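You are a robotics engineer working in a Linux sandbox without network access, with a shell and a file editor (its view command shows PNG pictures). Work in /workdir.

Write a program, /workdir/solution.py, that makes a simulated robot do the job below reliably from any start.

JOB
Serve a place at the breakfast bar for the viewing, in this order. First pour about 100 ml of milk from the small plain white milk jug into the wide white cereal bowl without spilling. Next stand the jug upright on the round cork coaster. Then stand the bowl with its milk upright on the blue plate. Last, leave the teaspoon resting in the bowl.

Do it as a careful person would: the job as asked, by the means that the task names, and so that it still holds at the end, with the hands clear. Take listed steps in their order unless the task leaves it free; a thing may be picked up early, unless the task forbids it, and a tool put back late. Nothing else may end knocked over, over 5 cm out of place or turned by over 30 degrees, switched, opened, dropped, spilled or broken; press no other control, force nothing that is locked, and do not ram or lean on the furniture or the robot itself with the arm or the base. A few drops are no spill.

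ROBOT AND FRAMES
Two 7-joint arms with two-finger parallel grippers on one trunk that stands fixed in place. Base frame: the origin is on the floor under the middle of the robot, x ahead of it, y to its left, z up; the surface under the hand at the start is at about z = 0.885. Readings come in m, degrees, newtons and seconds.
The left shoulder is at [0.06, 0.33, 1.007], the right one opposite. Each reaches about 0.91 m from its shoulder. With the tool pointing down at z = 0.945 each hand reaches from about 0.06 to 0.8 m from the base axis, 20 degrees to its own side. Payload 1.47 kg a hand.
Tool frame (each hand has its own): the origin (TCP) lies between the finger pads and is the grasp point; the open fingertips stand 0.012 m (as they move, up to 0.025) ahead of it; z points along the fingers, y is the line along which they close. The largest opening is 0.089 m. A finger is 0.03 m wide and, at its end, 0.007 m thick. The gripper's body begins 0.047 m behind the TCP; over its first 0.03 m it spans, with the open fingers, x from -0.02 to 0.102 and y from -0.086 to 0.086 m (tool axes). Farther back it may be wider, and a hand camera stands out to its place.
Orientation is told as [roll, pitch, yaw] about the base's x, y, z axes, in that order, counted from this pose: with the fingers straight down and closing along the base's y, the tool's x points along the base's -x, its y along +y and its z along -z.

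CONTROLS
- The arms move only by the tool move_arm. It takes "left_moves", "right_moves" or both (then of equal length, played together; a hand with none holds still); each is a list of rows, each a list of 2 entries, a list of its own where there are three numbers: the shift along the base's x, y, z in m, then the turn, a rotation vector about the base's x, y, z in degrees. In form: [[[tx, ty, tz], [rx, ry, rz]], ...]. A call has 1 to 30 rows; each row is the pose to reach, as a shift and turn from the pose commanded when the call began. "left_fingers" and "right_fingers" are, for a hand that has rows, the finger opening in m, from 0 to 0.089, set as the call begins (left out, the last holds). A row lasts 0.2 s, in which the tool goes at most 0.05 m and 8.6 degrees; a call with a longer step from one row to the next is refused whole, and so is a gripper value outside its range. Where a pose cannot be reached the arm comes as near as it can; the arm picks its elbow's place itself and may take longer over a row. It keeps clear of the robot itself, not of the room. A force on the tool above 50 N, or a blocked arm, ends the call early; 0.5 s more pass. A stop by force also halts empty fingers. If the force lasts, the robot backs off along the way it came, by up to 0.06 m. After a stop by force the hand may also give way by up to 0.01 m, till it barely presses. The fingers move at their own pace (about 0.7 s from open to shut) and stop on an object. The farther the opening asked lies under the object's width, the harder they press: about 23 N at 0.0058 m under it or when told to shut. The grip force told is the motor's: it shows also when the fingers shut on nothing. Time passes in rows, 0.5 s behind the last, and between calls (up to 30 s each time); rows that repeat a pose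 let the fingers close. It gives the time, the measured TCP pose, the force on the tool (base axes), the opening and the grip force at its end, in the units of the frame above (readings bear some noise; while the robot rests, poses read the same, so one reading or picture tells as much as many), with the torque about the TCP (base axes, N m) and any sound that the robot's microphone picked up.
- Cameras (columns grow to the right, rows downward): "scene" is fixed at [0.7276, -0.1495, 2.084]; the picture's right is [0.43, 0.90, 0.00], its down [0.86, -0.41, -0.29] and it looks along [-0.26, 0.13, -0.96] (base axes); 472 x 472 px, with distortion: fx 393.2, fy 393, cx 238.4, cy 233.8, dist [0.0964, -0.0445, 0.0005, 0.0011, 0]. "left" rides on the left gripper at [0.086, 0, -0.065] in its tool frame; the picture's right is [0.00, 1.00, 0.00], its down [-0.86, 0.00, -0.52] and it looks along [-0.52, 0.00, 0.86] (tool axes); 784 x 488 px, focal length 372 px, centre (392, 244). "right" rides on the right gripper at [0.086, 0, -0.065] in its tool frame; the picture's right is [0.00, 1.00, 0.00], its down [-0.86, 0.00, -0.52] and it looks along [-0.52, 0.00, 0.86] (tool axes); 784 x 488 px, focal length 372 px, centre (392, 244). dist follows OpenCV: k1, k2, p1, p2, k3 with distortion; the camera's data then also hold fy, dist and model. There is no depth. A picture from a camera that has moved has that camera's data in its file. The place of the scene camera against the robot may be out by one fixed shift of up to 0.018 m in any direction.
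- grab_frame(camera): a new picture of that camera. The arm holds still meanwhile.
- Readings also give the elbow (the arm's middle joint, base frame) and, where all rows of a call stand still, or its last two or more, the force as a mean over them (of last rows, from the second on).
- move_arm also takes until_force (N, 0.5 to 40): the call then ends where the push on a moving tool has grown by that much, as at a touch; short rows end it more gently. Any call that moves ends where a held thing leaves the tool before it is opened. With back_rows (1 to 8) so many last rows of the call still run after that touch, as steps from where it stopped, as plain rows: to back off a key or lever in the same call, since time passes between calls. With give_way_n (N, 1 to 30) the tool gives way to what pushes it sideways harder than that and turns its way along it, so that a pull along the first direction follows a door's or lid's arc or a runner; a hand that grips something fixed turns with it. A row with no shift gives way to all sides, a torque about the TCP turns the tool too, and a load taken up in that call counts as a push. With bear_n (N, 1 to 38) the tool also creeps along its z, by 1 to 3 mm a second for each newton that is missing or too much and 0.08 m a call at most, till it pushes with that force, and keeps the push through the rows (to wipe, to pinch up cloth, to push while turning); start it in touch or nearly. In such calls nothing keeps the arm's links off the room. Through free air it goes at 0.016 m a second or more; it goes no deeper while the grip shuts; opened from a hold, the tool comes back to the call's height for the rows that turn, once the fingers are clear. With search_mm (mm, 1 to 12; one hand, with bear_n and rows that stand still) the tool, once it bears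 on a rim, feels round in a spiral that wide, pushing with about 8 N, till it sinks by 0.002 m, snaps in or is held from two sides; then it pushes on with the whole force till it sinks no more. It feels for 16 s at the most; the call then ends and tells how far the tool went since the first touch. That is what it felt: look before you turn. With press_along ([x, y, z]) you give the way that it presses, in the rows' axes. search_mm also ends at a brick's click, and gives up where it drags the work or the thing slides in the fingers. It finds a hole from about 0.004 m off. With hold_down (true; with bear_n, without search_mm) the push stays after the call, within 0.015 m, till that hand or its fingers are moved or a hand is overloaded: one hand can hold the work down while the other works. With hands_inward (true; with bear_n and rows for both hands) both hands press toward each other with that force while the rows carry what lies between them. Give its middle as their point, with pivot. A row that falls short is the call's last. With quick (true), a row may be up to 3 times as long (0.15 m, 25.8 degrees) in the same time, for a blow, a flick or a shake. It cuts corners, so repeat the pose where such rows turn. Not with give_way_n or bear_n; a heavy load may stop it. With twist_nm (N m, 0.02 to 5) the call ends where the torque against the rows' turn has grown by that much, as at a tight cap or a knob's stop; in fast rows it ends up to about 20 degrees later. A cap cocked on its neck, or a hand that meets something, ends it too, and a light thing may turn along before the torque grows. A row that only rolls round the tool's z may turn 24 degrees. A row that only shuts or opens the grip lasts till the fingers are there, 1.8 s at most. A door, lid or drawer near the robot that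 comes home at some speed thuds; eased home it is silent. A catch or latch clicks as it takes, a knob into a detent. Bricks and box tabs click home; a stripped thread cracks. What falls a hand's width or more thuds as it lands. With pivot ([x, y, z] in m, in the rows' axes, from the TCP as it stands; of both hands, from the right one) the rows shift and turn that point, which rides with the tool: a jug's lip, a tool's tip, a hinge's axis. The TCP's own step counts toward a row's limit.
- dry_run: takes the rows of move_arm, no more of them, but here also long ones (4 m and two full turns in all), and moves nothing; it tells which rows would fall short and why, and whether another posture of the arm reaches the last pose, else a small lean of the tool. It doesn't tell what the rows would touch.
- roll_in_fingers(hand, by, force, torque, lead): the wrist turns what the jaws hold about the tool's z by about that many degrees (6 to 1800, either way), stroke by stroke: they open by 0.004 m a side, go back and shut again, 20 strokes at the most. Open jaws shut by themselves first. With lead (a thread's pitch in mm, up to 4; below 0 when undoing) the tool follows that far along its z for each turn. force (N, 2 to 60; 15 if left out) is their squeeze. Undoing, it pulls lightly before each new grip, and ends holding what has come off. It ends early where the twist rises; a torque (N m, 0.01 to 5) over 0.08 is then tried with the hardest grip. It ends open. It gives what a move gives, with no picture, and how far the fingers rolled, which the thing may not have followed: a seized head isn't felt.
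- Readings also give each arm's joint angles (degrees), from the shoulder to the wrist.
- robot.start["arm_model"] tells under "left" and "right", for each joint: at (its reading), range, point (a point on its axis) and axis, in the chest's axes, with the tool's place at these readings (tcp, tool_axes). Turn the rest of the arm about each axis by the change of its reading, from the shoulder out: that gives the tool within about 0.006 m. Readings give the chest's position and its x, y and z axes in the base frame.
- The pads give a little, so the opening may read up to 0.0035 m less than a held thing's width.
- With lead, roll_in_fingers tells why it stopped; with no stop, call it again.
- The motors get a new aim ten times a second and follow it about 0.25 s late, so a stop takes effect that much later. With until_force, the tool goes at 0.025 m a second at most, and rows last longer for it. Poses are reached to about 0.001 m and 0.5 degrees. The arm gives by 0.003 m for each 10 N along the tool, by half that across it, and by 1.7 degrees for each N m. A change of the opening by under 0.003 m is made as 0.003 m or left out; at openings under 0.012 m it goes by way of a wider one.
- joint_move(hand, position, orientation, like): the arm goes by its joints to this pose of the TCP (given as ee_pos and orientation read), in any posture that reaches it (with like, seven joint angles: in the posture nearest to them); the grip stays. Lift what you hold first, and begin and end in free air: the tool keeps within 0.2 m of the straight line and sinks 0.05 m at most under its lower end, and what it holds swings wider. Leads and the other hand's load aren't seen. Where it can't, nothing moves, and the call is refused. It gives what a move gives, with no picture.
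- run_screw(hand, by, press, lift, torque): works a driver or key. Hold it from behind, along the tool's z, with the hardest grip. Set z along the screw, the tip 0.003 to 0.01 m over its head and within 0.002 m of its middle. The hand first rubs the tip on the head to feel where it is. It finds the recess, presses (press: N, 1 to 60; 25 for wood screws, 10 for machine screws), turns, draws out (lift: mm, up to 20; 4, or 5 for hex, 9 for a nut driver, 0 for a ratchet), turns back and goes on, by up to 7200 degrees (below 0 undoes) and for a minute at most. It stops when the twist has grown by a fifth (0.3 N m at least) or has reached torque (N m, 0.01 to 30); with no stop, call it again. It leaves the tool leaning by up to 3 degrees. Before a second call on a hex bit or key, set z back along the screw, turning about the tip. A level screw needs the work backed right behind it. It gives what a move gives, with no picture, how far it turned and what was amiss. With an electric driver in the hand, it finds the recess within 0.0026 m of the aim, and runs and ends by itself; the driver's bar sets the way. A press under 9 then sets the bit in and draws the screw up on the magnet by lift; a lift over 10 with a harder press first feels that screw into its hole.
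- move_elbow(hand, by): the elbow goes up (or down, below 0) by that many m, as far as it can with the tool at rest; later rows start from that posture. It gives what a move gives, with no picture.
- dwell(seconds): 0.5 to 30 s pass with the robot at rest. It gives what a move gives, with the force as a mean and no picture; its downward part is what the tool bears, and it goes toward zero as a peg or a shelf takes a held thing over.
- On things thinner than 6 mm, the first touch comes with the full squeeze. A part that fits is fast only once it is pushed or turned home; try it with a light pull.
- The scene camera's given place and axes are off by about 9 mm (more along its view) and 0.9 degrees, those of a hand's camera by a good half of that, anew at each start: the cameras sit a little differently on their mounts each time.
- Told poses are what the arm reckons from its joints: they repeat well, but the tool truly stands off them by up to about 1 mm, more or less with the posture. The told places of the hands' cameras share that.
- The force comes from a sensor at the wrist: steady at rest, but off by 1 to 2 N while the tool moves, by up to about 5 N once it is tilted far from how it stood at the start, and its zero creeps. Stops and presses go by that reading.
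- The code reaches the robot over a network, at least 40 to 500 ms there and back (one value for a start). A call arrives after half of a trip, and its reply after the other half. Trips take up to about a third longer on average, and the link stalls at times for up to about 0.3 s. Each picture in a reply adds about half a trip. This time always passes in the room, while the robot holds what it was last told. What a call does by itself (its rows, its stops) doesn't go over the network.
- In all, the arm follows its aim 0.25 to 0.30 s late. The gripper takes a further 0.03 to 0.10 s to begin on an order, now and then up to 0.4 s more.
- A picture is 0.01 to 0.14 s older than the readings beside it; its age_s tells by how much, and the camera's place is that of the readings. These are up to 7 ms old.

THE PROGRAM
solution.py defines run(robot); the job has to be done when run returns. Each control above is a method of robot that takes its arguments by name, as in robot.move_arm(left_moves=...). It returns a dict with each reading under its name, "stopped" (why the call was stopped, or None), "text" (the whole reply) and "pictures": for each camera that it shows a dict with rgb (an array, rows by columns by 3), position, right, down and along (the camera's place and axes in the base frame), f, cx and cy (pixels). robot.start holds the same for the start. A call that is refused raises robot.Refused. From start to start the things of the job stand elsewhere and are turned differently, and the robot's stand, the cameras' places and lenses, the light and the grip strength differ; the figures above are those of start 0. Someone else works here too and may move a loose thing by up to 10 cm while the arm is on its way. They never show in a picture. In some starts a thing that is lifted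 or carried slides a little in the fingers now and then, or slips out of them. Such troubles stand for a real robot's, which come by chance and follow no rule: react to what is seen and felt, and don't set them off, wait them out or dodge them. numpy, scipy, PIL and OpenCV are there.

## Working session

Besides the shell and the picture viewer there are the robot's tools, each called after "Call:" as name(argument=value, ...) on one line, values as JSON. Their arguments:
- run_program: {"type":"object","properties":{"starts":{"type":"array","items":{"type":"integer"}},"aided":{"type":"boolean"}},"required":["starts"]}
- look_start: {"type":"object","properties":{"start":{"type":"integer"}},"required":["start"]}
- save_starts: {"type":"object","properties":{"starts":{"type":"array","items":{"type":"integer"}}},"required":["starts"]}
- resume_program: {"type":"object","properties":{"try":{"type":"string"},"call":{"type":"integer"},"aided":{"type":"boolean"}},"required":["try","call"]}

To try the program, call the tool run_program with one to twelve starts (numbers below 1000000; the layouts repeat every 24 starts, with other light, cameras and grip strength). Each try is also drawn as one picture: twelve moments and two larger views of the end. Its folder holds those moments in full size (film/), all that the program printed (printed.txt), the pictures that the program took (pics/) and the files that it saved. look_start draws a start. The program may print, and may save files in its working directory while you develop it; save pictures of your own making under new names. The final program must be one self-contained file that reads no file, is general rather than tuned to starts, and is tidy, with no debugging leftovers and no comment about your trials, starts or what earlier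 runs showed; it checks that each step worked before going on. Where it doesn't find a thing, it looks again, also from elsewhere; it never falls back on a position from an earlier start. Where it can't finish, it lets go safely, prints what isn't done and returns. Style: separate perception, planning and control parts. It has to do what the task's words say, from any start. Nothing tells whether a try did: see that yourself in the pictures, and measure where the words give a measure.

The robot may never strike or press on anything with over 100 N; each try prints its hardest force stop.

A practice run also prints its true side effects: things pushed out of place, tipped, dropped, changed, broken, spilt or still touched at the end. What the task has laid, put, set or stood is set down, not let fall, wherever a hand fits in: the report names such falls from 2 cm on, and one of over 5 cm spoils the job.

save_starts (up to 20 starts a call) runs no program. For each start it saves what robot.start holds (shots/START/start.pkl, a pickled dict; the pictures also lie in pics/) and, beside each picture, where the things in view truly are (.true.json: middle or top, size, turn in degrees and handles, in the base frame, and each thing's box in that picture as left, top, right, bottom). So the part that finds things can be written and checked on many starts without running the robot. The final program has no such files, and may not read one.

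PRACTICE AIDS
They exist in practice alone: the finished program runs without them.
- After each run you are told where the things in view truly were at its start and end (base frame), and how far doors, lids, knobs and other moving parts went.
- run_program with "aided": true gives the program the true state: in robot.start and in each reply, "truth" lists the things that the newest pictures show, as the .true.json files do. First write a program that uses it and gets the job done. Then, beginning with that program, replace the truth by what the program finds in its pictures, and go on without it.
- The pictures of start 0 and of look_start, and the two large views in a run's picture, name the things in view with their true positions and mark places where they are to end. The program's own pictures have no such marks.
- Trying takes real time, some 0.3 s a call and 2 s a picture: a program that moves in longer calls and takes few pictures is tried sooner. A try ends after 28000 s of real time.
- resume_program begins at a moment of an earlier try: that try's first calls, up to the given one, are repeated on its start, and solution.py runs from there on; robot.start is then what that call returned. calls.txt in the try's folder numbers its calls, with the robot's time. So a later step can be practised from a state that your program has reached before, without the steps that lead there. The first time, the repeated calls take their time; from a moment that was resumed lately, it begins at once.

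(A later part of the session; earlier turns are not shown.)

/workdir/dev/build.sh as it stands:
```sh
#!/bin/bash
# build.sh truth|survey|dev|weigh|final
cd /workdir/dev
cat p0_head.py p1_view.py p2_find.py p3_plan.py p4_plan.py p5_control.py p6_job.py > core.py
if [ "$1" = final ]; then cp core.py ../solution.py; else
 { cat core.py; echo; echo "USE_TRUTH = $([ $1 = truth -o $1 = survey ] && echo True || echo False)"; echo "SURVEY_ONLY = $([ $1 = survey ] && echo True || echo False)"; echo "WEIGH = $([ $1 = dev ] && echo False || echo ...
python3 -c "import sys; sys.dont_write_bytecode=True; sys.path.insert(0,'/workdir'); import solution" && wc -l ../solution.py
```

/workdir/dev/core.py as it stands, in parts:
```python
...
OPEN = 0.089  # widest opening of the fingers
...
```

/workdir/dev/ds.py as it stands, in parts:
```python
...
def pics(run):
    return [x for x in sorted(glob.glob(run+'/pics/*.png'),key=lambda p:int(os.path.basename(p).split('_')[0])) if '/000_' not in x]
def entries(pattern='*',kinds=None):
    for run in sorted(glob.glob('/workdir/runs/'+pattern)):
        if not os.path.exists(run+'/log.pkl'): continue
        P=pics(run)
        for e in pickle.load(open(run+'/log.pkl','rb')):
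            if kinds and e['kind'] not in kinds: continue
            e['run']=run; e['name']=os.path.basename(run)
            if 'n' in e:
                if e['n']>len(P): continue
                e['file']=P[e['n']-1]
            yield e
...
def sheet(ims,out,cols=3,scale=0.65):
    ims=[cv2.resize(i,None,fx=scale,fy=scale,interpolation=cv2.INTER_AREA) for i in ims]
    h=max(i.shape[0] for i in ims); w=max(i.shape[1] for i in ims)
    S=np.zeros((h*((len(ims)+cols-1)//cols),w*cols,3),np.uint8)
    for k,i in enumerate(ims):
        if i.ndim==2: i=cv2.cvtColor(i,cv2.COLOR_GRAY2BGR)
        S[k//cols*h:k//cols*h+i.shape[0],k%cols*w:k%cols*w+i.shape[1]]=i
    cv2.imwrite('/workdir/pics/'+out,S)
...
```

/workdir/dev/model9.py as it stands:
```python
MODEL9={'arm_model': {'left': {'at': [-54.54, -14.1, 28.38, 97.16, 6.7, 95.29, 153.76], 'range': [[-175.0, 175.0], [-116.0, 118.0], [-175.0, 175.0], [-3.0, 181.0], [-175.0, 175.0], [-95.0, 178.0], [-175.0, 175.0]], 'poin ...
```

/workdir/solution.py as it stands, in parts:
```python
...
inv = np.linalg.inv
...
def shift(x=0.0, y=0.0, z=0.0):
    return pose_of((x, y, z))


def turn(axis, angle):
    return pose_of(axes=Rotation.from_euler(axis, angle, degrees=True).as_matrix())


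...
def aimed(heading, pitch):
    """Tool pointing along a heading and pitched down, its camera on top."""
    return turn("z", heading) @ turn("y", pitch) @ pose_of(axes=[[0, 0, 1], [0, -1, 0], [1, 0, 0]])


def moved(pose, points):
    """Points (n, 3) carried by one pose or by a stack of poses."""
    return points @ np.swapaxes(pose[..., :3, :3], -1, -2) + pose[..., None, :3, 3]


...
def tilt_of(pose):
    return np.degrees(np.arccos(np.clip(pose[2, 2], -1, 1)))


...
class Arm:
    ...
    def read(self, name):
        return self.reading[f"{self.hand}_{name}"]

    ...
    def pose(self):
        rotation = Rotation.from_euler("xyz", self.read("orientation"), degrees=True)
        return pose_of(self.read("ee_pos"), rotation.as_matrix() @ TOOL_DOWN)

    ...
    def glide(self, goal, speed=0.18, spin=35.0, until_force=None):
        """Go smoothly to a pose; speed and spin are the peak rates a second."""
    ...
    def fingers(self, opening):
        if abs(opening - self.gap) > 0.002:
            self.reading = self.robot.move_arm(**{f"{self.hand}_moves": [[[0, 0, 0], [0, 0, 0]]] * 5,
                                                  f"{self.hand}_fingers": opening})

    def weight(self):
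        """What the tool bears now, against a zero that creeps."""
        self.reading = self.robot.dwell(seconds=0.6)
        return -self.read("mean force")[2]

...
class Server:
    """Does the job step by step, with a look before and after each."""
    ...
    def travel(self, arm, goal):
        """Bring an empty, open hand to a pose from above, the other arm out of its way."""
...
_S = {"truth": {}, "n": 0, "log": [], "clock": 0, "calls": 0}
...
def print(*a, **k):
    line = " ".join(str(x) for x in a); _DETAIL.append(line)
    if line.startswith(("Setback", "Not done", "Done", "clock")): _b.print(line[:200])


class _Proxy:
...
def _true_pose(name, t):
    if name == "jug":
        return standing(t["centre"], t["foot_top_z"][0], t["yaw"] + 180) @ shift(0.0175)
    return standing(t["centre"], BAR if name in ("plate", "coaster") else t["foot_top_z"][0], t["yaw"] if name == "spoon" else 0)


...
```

View /workdir/pics/a.png

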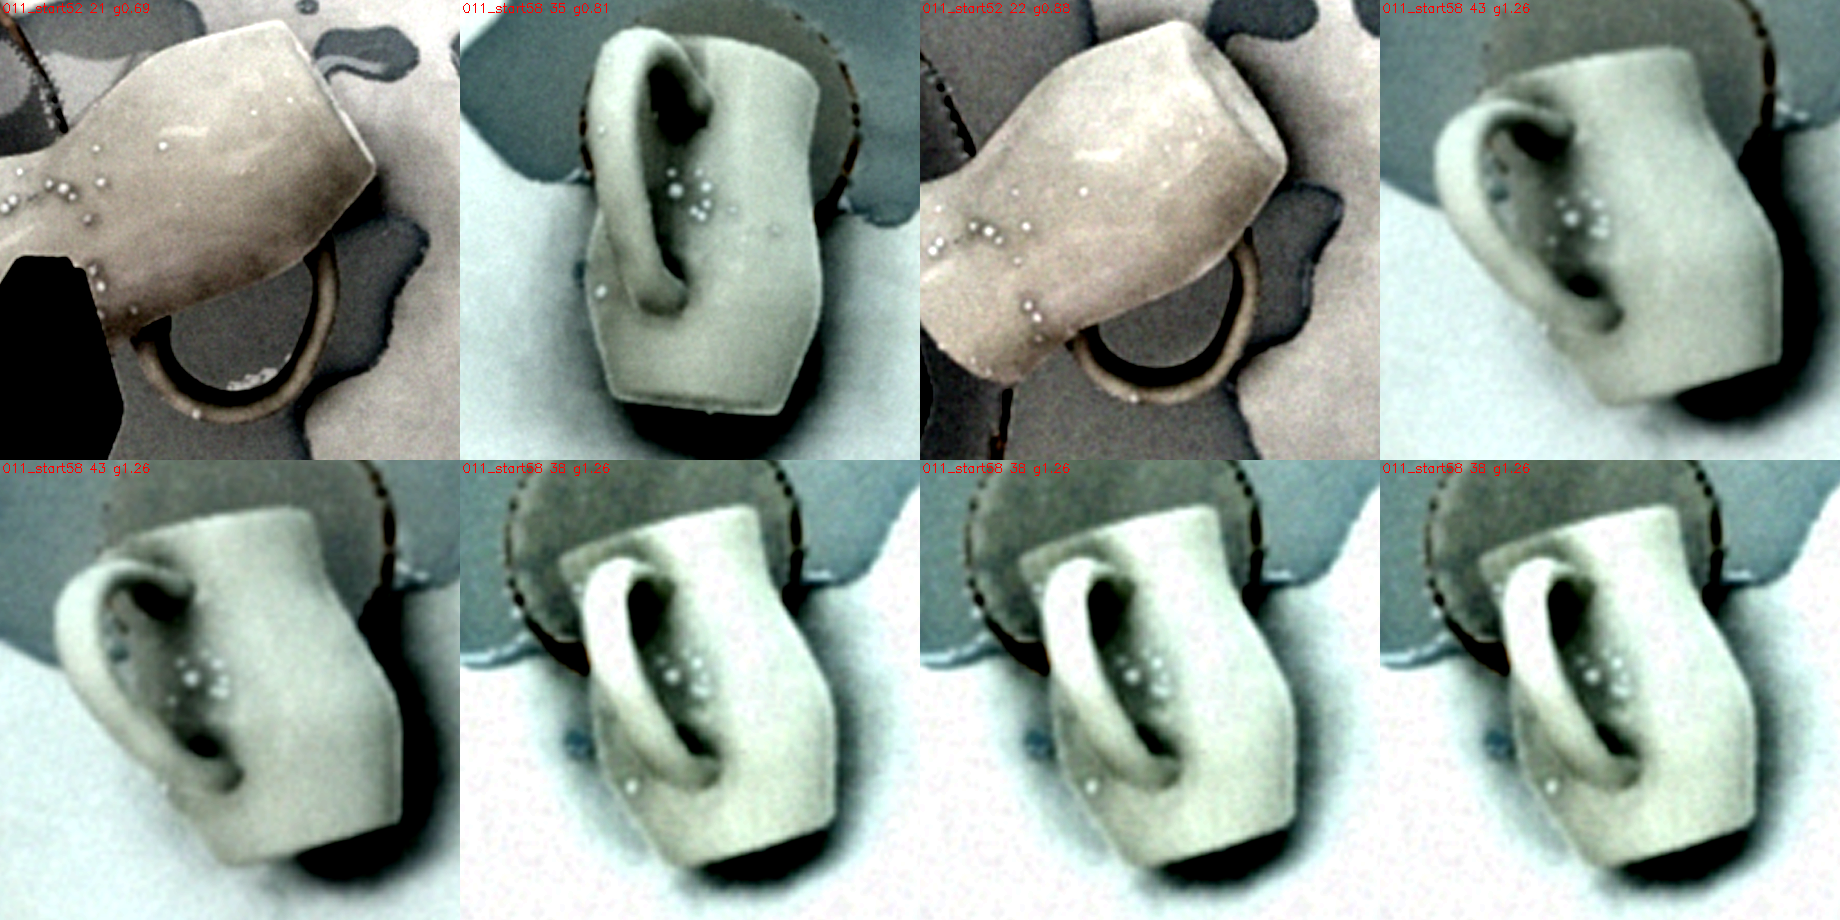

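```bash
cd /workdir/dev; cat > ex5.py <<'E'

def run(robot):
    robot.start.update(MODEL9) if 'arm_model' not in robot.start else None
    robot.start.update(robot.dwell(seconds=0.5))
    R=_Proxy(robot); S=Server(R); arm=S.arms[HAND]; S.parked={'left','right'}-{HAND}
    def jug():
        R.grab_frame(camera=HAND); return _S['truth'].get('milk jug')
    t=jug(); J=_true_pose('jug',t); _b.print(t)
    G=shift(-BACK,0,H)@aimed(0,PITCH)
    S.travel(arm,J@G@shift(z=-0.1)); arm.glide(J@G@shift(z=-0.05)); _b.print('touch',arm.glide(J@G,until_force=3)); w0=arm.weight(); t0=np.array(arm.read('ft_torque'))
    arm.fingers(0.0); P0=arm.pose
    def rep(tag):
        t=jug(); c=np.array(t['centre']); L=moved(G@inv(arm.pose),c[None])[0]-(-0.0175,0,0.05)
        _b.print(f"{tag} t{_S['clock']:.0f} gap {arm.gap:.4f} d {(L*1000).round(0)} tilt {t['tilt']}/{tilt_of(arm.pose@inv(G)):.0f}")
    rep('shut')
    try:
        arm.glide(shift(z=0.025)@P0,speed=0.05); rep('lift')
        for k in range(3):
            arm.glide(shift(-0.1*(1-k%2),0,0.025)@P0); rep('low')
        arm.glide(shift(z=0.1)@P0); rep('high')
        for k in range(4):
            arm.glide(shift(-0.1*(1-k%2),0,0.1)@P0); rep('high')
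        for k in range(2):
            R.dwell(seconds=5); arm.weight(); rep('dwell')
        for k in range(6):
            arm.glide(shift(z=0.1)@J@turn('y',35*(1-k%2))@G); rep('tilt')
    except Setback as e: _b.print('SETBACK',e); rep('end')
E
mk(){ ./build.sh truth >/dev/null; { cat model9.py; echo "HAND,PITCH,BACK,H=$1"; cat ex5.py; } >> ../solution.py; }; declare -f mk > mk.sh; mk "'right',62,0.005,0.064"; sed -n 33,37p ../runs/011_start58/calls.txt; sed -n 35,39p ../runs/011_start52/calls.txt
```

```text
33 67.9 s dwell
34 69.7 s move_arm
35 71.0 s move_arm
36 73.6 s move_arm
37 78.2 s joint_move
35 74.4 s dwell
36 76.2 s move_arm
37 77.8 s move_arm
38 80.2 s move_arm
39 83.5 s joint_move
```

Call:
resume_program(try="011_start58", call=35, aided=true)

```text
start 58: the program ran to its end; ended at 127 s after 46 calls; force stops 0; side effects: milk jug is still touched; picture: runs/012_start58/film.png
truly, at the start (base frame, m): milk jug middle [0.848, -0.151, 0.935], turned -66.0 degrees; cereal bowl middle [0.336, -0.338, 0.919], turned 130.0 degrees; coaster middle [0.791, 0.001, 0.888], turned -92.0 degrees; side plate middle [0.4, 0.065, 0.903], turned -90.0 degrees; teaspoon middle [0.427, 0.317, 0.892], turned -107.0 degrees; dinner plate middle [0.4, 0.065, 0.899], turned -90.0 degrees; round place mat middle [0.4, 0.065, 0.886], turned -90.0 degrees
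truly, at the end (base frame, m): milk jug middle [0.712, -0.195, 1.023], turned -89.0 degrees; cereal bowl middle [0.336, -0.338, 0.919], turned 130.0 degrees; coaster middle [0.791, 0.001, 0.888], turned -92.0 degrees; side plate middle [0.4, 0.065, 0.903], turned -90.0 degrees; teaspoon middle [0.427, 0.317, 0.892], turned -107.0 degrees; dinner plate middle [0.4, 0.065, 0.899], turned -90.0 degrees; round place mat middle [0.4, 0.065, 0.886], turned -90.0 degrees
{'name': 'milk jug', 'centre': [0.711, -0.198, 0.935], 'size': [0.115, 0.075, 0.1], 'yaw': -89.0, 'tilt': 0, 'foot_top_z': [0.885, 0.985], 'handles': [[0.712, -0.252, 0.949]]}
touch False
shut t90 gap 0.0705 d [ 0. -0. -1.] tilt 0/0
lift t92 gap 0.0705 d [ 0. -1. -2.] tilt 0/0
low t94 gap 0.0705 d [-1. -0. -1.] tilt 0/0
low t96 gap 0.0705 d [-0.  0. -1.] tilt 0/0
low t99 gap 0.0705 d [ 0. -0. -1.] tilt 0/0
high t101 gap 0.0705 d [ 0. -1. -1.] tilt 0/0
high t104 gap 0.0705 d [-0. -0. -2.] tilt 0/0
high t106 gap 0.0705 d [-0. -0. -1.] tilt 0/0
high t109 gap 0.0655 d [  4.  -1. -13.] tilt 1/0
high t111 gap 0.0655 d [  4.   0. -13.] tilt 1/0
dwell t119 gap 0.0655 d [  4.  -0. -14.] tilt 1/0
dwell t126 gap 0.0655 d [  4.  -0. -14.] tilt 1/0
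SETBACK the right arm can't reach [ 0.71 -0.15  1.04]
end t126 gap 0.0655 d [  4.  -0. -14.] tilt 1/0
```

```bash
cd /workdir/dev; cat > ex5.py <<'E'

def run(robot):
    robot.start.update(MODEL9) if 'arm_model' not in robot.start else None
    robot.start.update(robot.dwell(seconds=0.5))
    R=_Proxy(robot); S=Server(R); arm=S.arms[HAND]; S.parked={'left','right'}-{HAND}
    def jug():
        R.grab_frame(camera=HAND); return _S['truth'].get('milk jug')
    G=shift(-BACK,0,H)@aimed(0,PITCH)
    def rep(tag):
        t=jug(); c=np.array(t['centre']); L=moved(G@inv(arm.pose),c[None])[0]-(-0.0175,0,0.05)
        _b.print(f"{tag} t{_S['clock']:.0f} gap {arm.gap:.4f} d {(L*1000).round(0)} tilt {t['tilt']}/{tilt_of(arm.pose@inv(G)):.0f}")
    for trial in range(5):
        t=jug()
        if t['tilt']>5: break
        J=_true_pose('jug',t)
        if not trial: S.travel(arm,J@G@shift(z=-0.1))
        arm.glide(J@G@shift(z=-0.05)); arm.glide(J@G,until_force=3)
        arm.fingers(0.0); P0=arm.pose; rep('shut'); gap=arm.gap; n=0
        try:
            arm.glide(shift(z=0.025)@P0,speed=0.05)
            for k in range(24):
                arm.glide(shift(-0.1*(k%2),0,0.07)@P0@turn('y',0 if k%4!=3 else 0))
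                if abs(arm.gap-gap)>0.0005:
                    rep(f' move{k}'); gap=arm.gap; n+=1
                    arm.glide(shift(z=0.07)@P0); Q=arm.pose
                    arm.glide(Q@turn('y',-28)); rep('   tilted'); arm.glide(Q); 
                    if n==2 or gap<0.0635: break
            arm.glide(shift(z=0.06)@P0); rep(' before down'); arm.glide(shift(z=-0.01)@P0,until_force=3)
        except Setback as e: _b.print('SETBACK',e); rep('end')
        arm.fingers(OPEN); arm.glide(arm.pose@shift(z=-0.09))
E
. ./mk.sh; mk "'right',62,0.005,0.064"
```

```text
(no output)
```

Call:
resume_program(try="011_start58", call=35, aided=true)

```text
start 58: the program ran to its end; ended at 418 s after 286 calls; force stops 0; side effects: none; picture: runs/013_start58/film.png
truly, at the start (base frame, m): milk jug middle [0.848, -0.151, 0.935], turned -66.0 degrees; cereal bowl middle [0.336, -0.338, 0.919], turned 130.0 degrees; coaster middle [0.791, 0.001, 0.888], turned -92.0 degrees; side plate middle [0.4, 0.065, 0.903], turned -90.0 degrees; teaspoon middle [0.427, 0.317, 0.892], turned -107.0 degrees; dinner plate middle [0.4, 0.065, 0.899], turned -90.0 degrees; round place mat middle [0.4, 0.065, 0.886], turned -90.0 degrees
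truly, at the end (base frame, m): milk jug middle [0.713, -0.183, 0.935], turned -87.0 degrees; cereal bowl middle [0.336, -0.338, 0.919], turned 130.0 degrees; coaster middle [0.791, 0.001, 0.888], turned -92.0 degrees; side plate middle [0.4, 0.065, 0.903], turned -90.0 degrees; teaspoon middle [0.427, 0.317, 0.892], turned -107.0 degrees; dinner plate middle [0.4, 0.065, 0.899], turned -90.0 degrees
shut t88 gap 0.0707 d [-0.  0. -1.] tilt 0/0
 move5 t102 gap 0.0695 d [ 1.  0. -3.] tilt 1/1
   tilted t107 gap 0.0695 d [ 1. -0. -4.] tilt 27/28
 move6 t112 gap 0.0688 d [ 2. -1. -5.] tilt 1/0
   tilted t116 gap 0.0688 d [ 2.  0. -6.] tilt 28/28
 before down t120 gap 0.0688 d [ 2.  0. -5.] tilt 0/0
shut t135 gap 0.0707 d [ 0.  0. -1.] tilt 0/0
 move11 t160 gap 0.0695 d [ 2. -1. -7.] tilt 0/1
   tilted t166 gap 0.0655 d [  4.  -1. -12.] tilt 29/28
 move12 t170 gap 0.0655 d [  4.  -0. -13.] tilt 1/0
   tilted t174 gap 0.0655 d [  5.  -1. -13.] tilt 29/28
 before down t178 gap 0.0655 d [  5.  -1. -12.] tilt 1/0
shut t193 gap 0.0707 d [ 0. -0. -1.] tilt 0/0
 move15 t226 gap 0.0680 d [ 3. -0. -7.] tilt 0/0
   tilted t231 gap 0.0680 d [ 3. -1. -8.] tilt 28/28
 move22 t249 gap 0.0675 d [ 3.  0. -7.] tilt 1/0
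   tilted t253 gap 0.0675 d [ 4. -0. -7.] tilt 28/28
 before down t257 gap 0.0675 d [ 4. -0. -8.] tilt 1/1
shut t272 gap 0.0707 d [ 0. -0. -0.] tilt 0/0
 move9 t298 gap 0.0685 d [ 2. -0. -6.] tilt 1/0
   tilted t302 gap 0.0685 d [ 2. -0. -6.] tilt 28/28
 before down t340 gap 0.0685 d [ 2.  0. -6.] tilt 0/0
shut t356 gap 0.0705 d [ 1. -0. -1.] tilt 0/0
 move0 t360 gap 0.0675 d [ 3.  0. -7.] tilt 0/0
   tilted t364 gap 0.0675 d [ 4. -1. -7.] tilt 28/28
 move17 t402 gap 0.0648 d [  6.  -0. -14.] tilt 1/0
   tilted t406 gap 0.0648 d [  6.  -0. -14.] tilt 28/28
 before down t410 gap 0.0648 d [  6.   0. -14.] tilt 1/0
```

```bash
cd /workdir/dev; python3 - <<'E'
s=open('ex5.py').read()
s=s.replace("if abs(arm.gap-gap)>0.0005:","if abs(arm.gap-gap)>0.0003 or k%6==5:").replace("                    arm.glide(shift(z=0.07)@P0); Q=arm.pose\n                    arm.glide(Q@turn('y',-28)); rep('   tilted'); arm.glide(Q); \n                    if n==2 or gap<0.0635: break\n","").replace("0.07)@P0@","0.05)@P0@").replace("range(24)","range(18)")
open('ex6.py','w').write(s)
E
sed -i 's/cat ex5.py/cat ${2:-ex5.py}/' mk.sh; . ./mk.sh; mk "'right',43,0.005,0.0897" ex6.py
```

```text
(no output)
```

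Call:
resume_program(try="011_start58", call=35, aided=true)

```text
start 58: the program ran to its end; ended at 362 s after 261 calls; force stops 0; side effects: none; picture: runs/014_start58/film.png
truly, at the start (base frame, m): milk jug middle [0.848, -0.151, 0.935], turned -66.0 degrees; cereal bowl middle [0.336, -0.338, 0.919], turned 130.0 degrees; coaster middle [0.791, 0.001, 0.888], turned -92.0 degrees; side plate middle [0.4, 0.065, 0.903], turned -90.0 degrees; teaspoon middle [0.427, 0.317, 0.892], turned -107.0 degrees; dinner plate middle [0.4, 0.065, 0.899], turned -90.0 degrees; round place mat middle [0.4, 0.065, 0.886], turned -90.0 degrees
truly, at the end (base frame, m): milk jug middle [0.715, -0.174, 0.935], turned -94.0 degrees; cereal bowl middle [0.336, -0.338, 0.919], turned 130.0 degrees; coaster middle [0.791, 0.001, 0.888], turned -92.0 degrees; side plate middle [0.4, 0.065, 0.903], turned -90.0 degrees; teaspoon middle [0.427, 0.317, 0.892], turned -107.0 degrees
shut t88 gap 0.0628 d [ 0. -1. -0.] tilt 0/0
 move2 t96 gap 0.0620 d [ 3. -1. -3.] tilt 1/0
 move5 t102 gap 0.0620 d [ 3.  0. -4.] tilt 1/0
 move11 t115 gap 0.0620 d [ 3. -1. -4.] tilt 2/0
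 move17 t127 gap 0.0620 d [  3.  -3. -11.] tilt 3/0
 before down t130 gap 0.0620 d [  3.  -2. -11.] tilt 3/0
shut t145 gap 0.0628 d [0. 0. 0.] tilt 0/0
 move0 t148 gap 0.0620 d [ 4.  0. -7.] tilt 3/0
 move5 t158 gap 0.0620 d [  3.  -0. -13.] tilt 4/0
 move10 t169 gap 0.0615 d [  4.   0. -14.] tilt 4/0
 move11 t171 gap 0.0615 d [  4.   1. -15.] tilt 4/0
 move13 t176 gap 0.0612 d [  4.   2. -16.] tilt 4/0
 move17 t185 gap 0.0607 d [  4.   2. -18.] tilt 6/0
 before down t187 gap 0.0607 d [  4.   2. -18.] tilt 6/0
shut t202 gap 0.0628 d [-0. -0.  0.] tilt 0/0
 move5 t215 gap 0.0628 d [ 0. -1.  0.] tilt 0/0
 move10 t226 gap 0.0620 d [ 3. -0. -6.] tilt 3/0
 move11 t228 gap 0.0620 d [ 3.  0. -7.] tilt 3/0
 move17 t240 gap 0.0620 d [ 3.  0. -9.] tilt 4/0
 before down t243 gap 0.0615 d [  4.  -0. -11.] tilt 4/0
shut t258 gap 0.0628 d [-0.  0. -0.] tilt 0/0
 move5 t271 gap 0.0628 d [-1. -0. -0.] tilt 0/0
 move11 t284 gap 0.0628 d [-0. -0. -1.] tilt 0/0
 move12 t286 gap 0.0620 d [ 2. -0. -4.] tilt 2/0
 move17 t297 gap 0.0620 d [ 2. -1. -5.] tilt 2/0
 before down t299 gap 0.0620 d [ 2. -0. -4.] tilt 2/1
shut t314 gap 0.0625 d [ 1. -0. -0.] tilt 0/0
 move5 t328 gap 0.0625 d [ 1. -0. -1.] tilt 0/1
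 move11 t340 gap 0.0625 d [ 1. -0. -1.] tilt 0/0
 move17 t352 gap 0.0620 d [ 3.  0. -3.] tilt 1/0
 before down t355 gap 0.0620 d [ 4.  1. -3.] tilt 1/0
```

```bash
cd /workdir/runs; sed -n 89,99p 011_start58/calls.txt | tr '\n' ';'; echo; sed -n 149,161p 011_start58/calls.txt | tr '\n' ';'; echo; sed -n 86,95p 011_start52/calls.txt | tr '\n' ';'; echo; ls 011_start58/film 011_start52/film; cd ../dev; python3 - <<'E'
from ds import *
ims=[]
for run,ns in (('011_start58',(21,22,33,34)),('011_start52',(20,21))):
    P=pics('/workdir/runs/'+run)
    for n in ns:
        im=cv2.imread(P[n-1]); cv2.putText(im,f'{run} {n}',(5,20),0,.7,(0,0,255),2); ims.append(im)
sheet(ims,'a.png',3,0.7)
E
```

```text
89 166.1 s grab_frame;90 168.4 s dwell;91 170.6 s move_arm;92 172.1 s move_arm;93 172.3 s grab_frame;94 174.2 s dwell;95 176.3 s move_arm;96 177.6 s dwell;97 180.0 s move_arm;98 181.7 s move_arm;99 183.1 s move_arm;
149 270.3 s grab_frame;150 272.6 s dwell;151 274.8 s move_arm;152 276.3 s move_arm;153 276.6 s grab_frame;154 278.4 s dwell;155 279.8 s move_arm;156 280.0 s dry_run;157 282.5 s move_arm;158 283.8 s dwell;159 286.2 s move_arm;160 287.9 s move_arm;161 289.3 s move_arm;
86 161.6 s dwell;87 163.8 s move_arm;88 165.4 s move_arm;89 165.7 s grab_frame;90 167.5 s dwell;91 169.7 s move_arm;92 171.1 s dwell;93 173.5 s move_arm;94 175.3 s move_arm;95 176.7 s move_arm;
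011_start52/film:
00_0s.png
01_35s.png
02_53s.png
03_76s.png
04_100s.png
05_130s.png
06_154s.png
07_196s.png
08_233s.png
09_276s.png
10_313s.png
11_369s.png

011_start58/film:
00_0s.png
01_36s.png
02_60s.png
03_90s.png
04_117s.png
05_148s.png
06_187s.png
07_242s.png
08_307s.png
09_378s.png
10_443s.png
11_471s.png
```

View /workdir/pics/a.png

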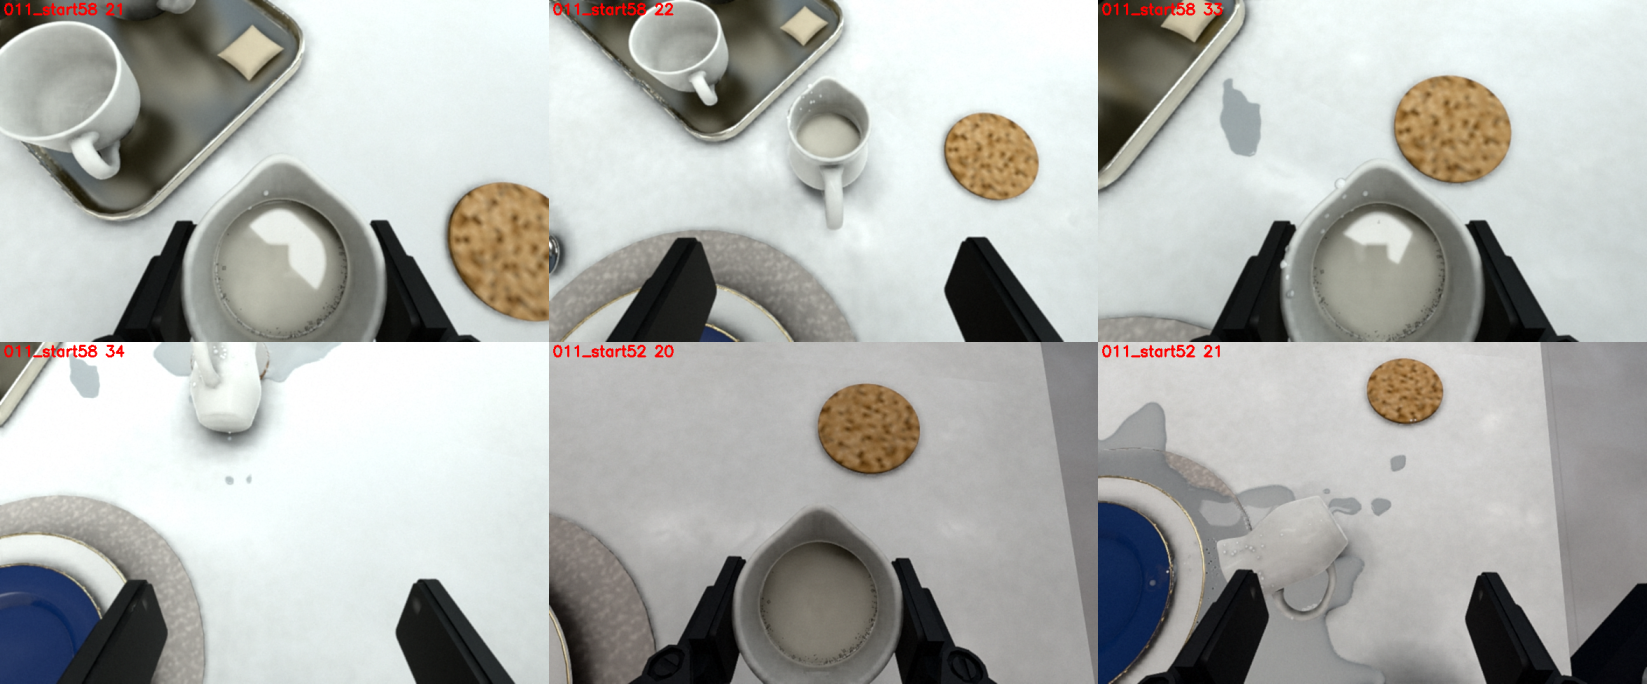

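```bash
cd /workdir/dev; python3 - <<'E'
s=open('ex5.py').read()
i=s.index("            for k in range(24)"); j=s.index("            arm.glide(shift(z=0.06)@P0)")
s=s[:i]+'''            R.dwell(seconds=1.5)
            for k in range(4):
                arm.glide(shift(-0.02*(k%2),0,(0.125,0.04)[k%2])@P0)
                if abs(arm.gap-gap)>0.0005:
                    rep(f' move{k}'); gap=arm.gap
                if k==0: arm.glide(shift(-0.12,0,0.125)@P0); arm.glide(shift(0,0,0.125)@P0)
'''+s[j:].replace("arm.glide(shift(z=0.06)@P0); rep(' before down'); ","")
s=s.replace('range(5)','range(9)').replace("rep('shut'); ","_b.print('grasp',trial); ")
open('ex7.py','w').write(s)
E
. ./mk.sh; mk "'right',58,0.002,0.067" ex7.py
```

```text
(no output)
```

Call:
resume_program(try="011_start58", call=35, aided=true)

```text
start 58: the program ran to its end; ended at 346 s after 179 calls; force stops 0; side effects: none; picture: runs/015_start58/film.png
truly, at the start (base frame, m): milk jug middle [0.848, -0.151, 0.935], turned -66.0 degrees; cereal bowl middle [0.336, -0.338, 0.919], turned 130.0 degrees; coaster middle [0.791, 0.001, 0.888], turned -92.0 degrees; side plate middle [0.4, 0.065, 0.903], turned -90.0 degrees; teaspoon middle [0.427, 0.317, 0.892], turned -107.0 degrees; dinner plate middle [0.4, 0.065, 0.899], turned -90.0 degrees; round place mat middle [0.4, 0.065, 0.886], turned -90.0 degrees
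truly, at the end (base frame, m): milk jug middle [0.675, -0.193, 0.935], turned -89.0 degrees; cereal bowl middle [0.336, -0.338, 0.919], turned 130.0 degrees; coaster middle [0.791, 0.001, 0.888], turned -92.0 degrees; side plate middle [0.4, 0.065, 0.903], turned -90.0 degrees; teaspoon middle [0.427, 0.317, 0.892], turned -107.0 degrees; dinner plate middle [0.4, 0.065, 0.899], turned -90.0 degrees; round place mat middle [0.4, 0.065, 0.886], turned -90.0 degrees
grasp 0
grasp 1
grasp 2
grasp 3
 move2 t190 gap 0.0685 d [ 2.  0. -5.] tilt 0/0
grasp 4
grasp 5
grasp 6
 move2 t279 gap 0.0680 d [ 3.  0. -6.] tilt 1/0
grasp 7
 move1 t307 gap 0.0693 d [ 2. -0. -3.] tilt 0/0
grasp 8
```

```bash
cd /workdir/dev; . ./mk.sh; mk "'right',43,0.005,0.0897" ex7.py
```

```text
(no output)
```

Call:
resume_program(try="011_start58", call=35, aided=true)

```text
start 58: the program ran to its end; ended at 218 s after 97 calls; force stops 0; side effects: milk jug tipped; spilled 121 ml or g; something was spilt; picture: runs/016_start58/film.png
truly, at the start (base frame, m): milk jug middle [0.848, -0.151, 0.935], turned -66.0 degrees; cereal bowl middle [0.336, -0.338, 0.919], turned 130.0 degrees; coaster middle [0.791, 0.001, 0.888], turned -92.0 degrees; side plate middle [0.4, 0.065, 0.903], turned -90.0 degrees; teaspoon middle [0.427, 0.317, 0.892], turned -107.0 degrees; dinner plate middle [0.4, 0.065, 0.899], turned -90.0 degrees; round place mat middle [0.4, 0.065, 0.886], turned -90.0 degrees
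truly, at the end (base frame, m): milk jug middle [0.573, -0.123, 0.915], turned -164.0 degrees; cereal bowl middle [0.336, -0.338, 0.919], turned 130.0 degrees; coaster middle [0.791, 0.001, 0.888], turned -92.0 degrees; side plate middle [0.4, 0.065, 0.903], turned -90.0 degrees; teaspoon middle [0.427, 0.317, 0.892], turned -107.0 degrees
grasp 0
 move1 t100 gap 0.0620 d [ 4.  0. -6.] tilt 3/0
 move3 t104 gap 0.0615 d [ 3.  3. -9.] tilt 4/0
grasp 1
 move0 t124 gap 0.0620 d [ 4.  0. -4.] tilt 2/0
 move1 t130 gap 0.0615 d [ 2.  1. -7.] tilt 3/0
grasp 2
grasp 3
grasp 4
SETBACK stopped in row 5 (right hand): the held thing left the tool; the commanded pose is now the measured one
end t213 gap 0.0000 d [  62.  119. -145.] tilt 83/0
```

```bash
cd /workdir/dev; sed -i "s/range(9)/range(24)/; s/_b.print('grasp',trial); /_b.print('g',trial,end=' '); /; s/arm.glide(shift(z=-0.01)@P0,until_force=3)/arm.glide(shift(0,0,0.035)@P0); arm.glide(shift(z=-0.01)@P0,until_force=3)/" ex7.py; . ./mk.sh; mk "'left',58,0.002,0.067" ex7.py
```

```text
(no output)
```

Call:
resume_program(try="011_start52", call=40, aided=true)

```text
start 52: the program ran to its end; ended at 143 s after 38 calls; force stops 0; side effects: milk jug tipped; spilled 147 ml or g; milk jug was dropped, not set down; something was spilt; picture: runs/017_start52/film.png
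truly, at the start (base frame, m): milk jug middle [0.934, -0.22, 0.935], turned 41.0 degrees; cereal bowl middle [0.327, -0.018, 0.919], turned -178.0 degrees; coaster middle [0.636, -0.266, 0.888], turned -64.0 degrees; side plate middle [0.647, 0.152, 0.903], turned -135.0 degrees; teaspoon middle [0.74, 0.46, 0.892], turned -170.0 degrees
truly, at the end (base frame, m): milk jug middle [0.723, -0.089, 0.914], turned 64.0 degrees; cereal bowl middle [0.327, -0.018, 0.919], turned -178.0 degrees; coaster middle [0.636, -0.266, 0.888], turned -64.0 degrees; side plate middle [0.647, 0.152, 0.903], turned -135.0 degrees; teaspoon middle [0.74, 0.46, 0.892], turned -170.0 degrees; dinner plate middle [0.647, 0.152, 0.899], turned -135.0 degrees; round place mat middle [0.647, 0.152, 0.886], turned -135.0 degrees
g 0  move1 t113 gap 0.0661 d [  6.  -0. -10.] tilt 1/0
g 1 SETBACK stopped in row 5 (left hand): the held thing left the tool; the commanded pose is now the measured one
end t138 gap 0.0000 d [  76.  120. -147.] tilt 96/0
```

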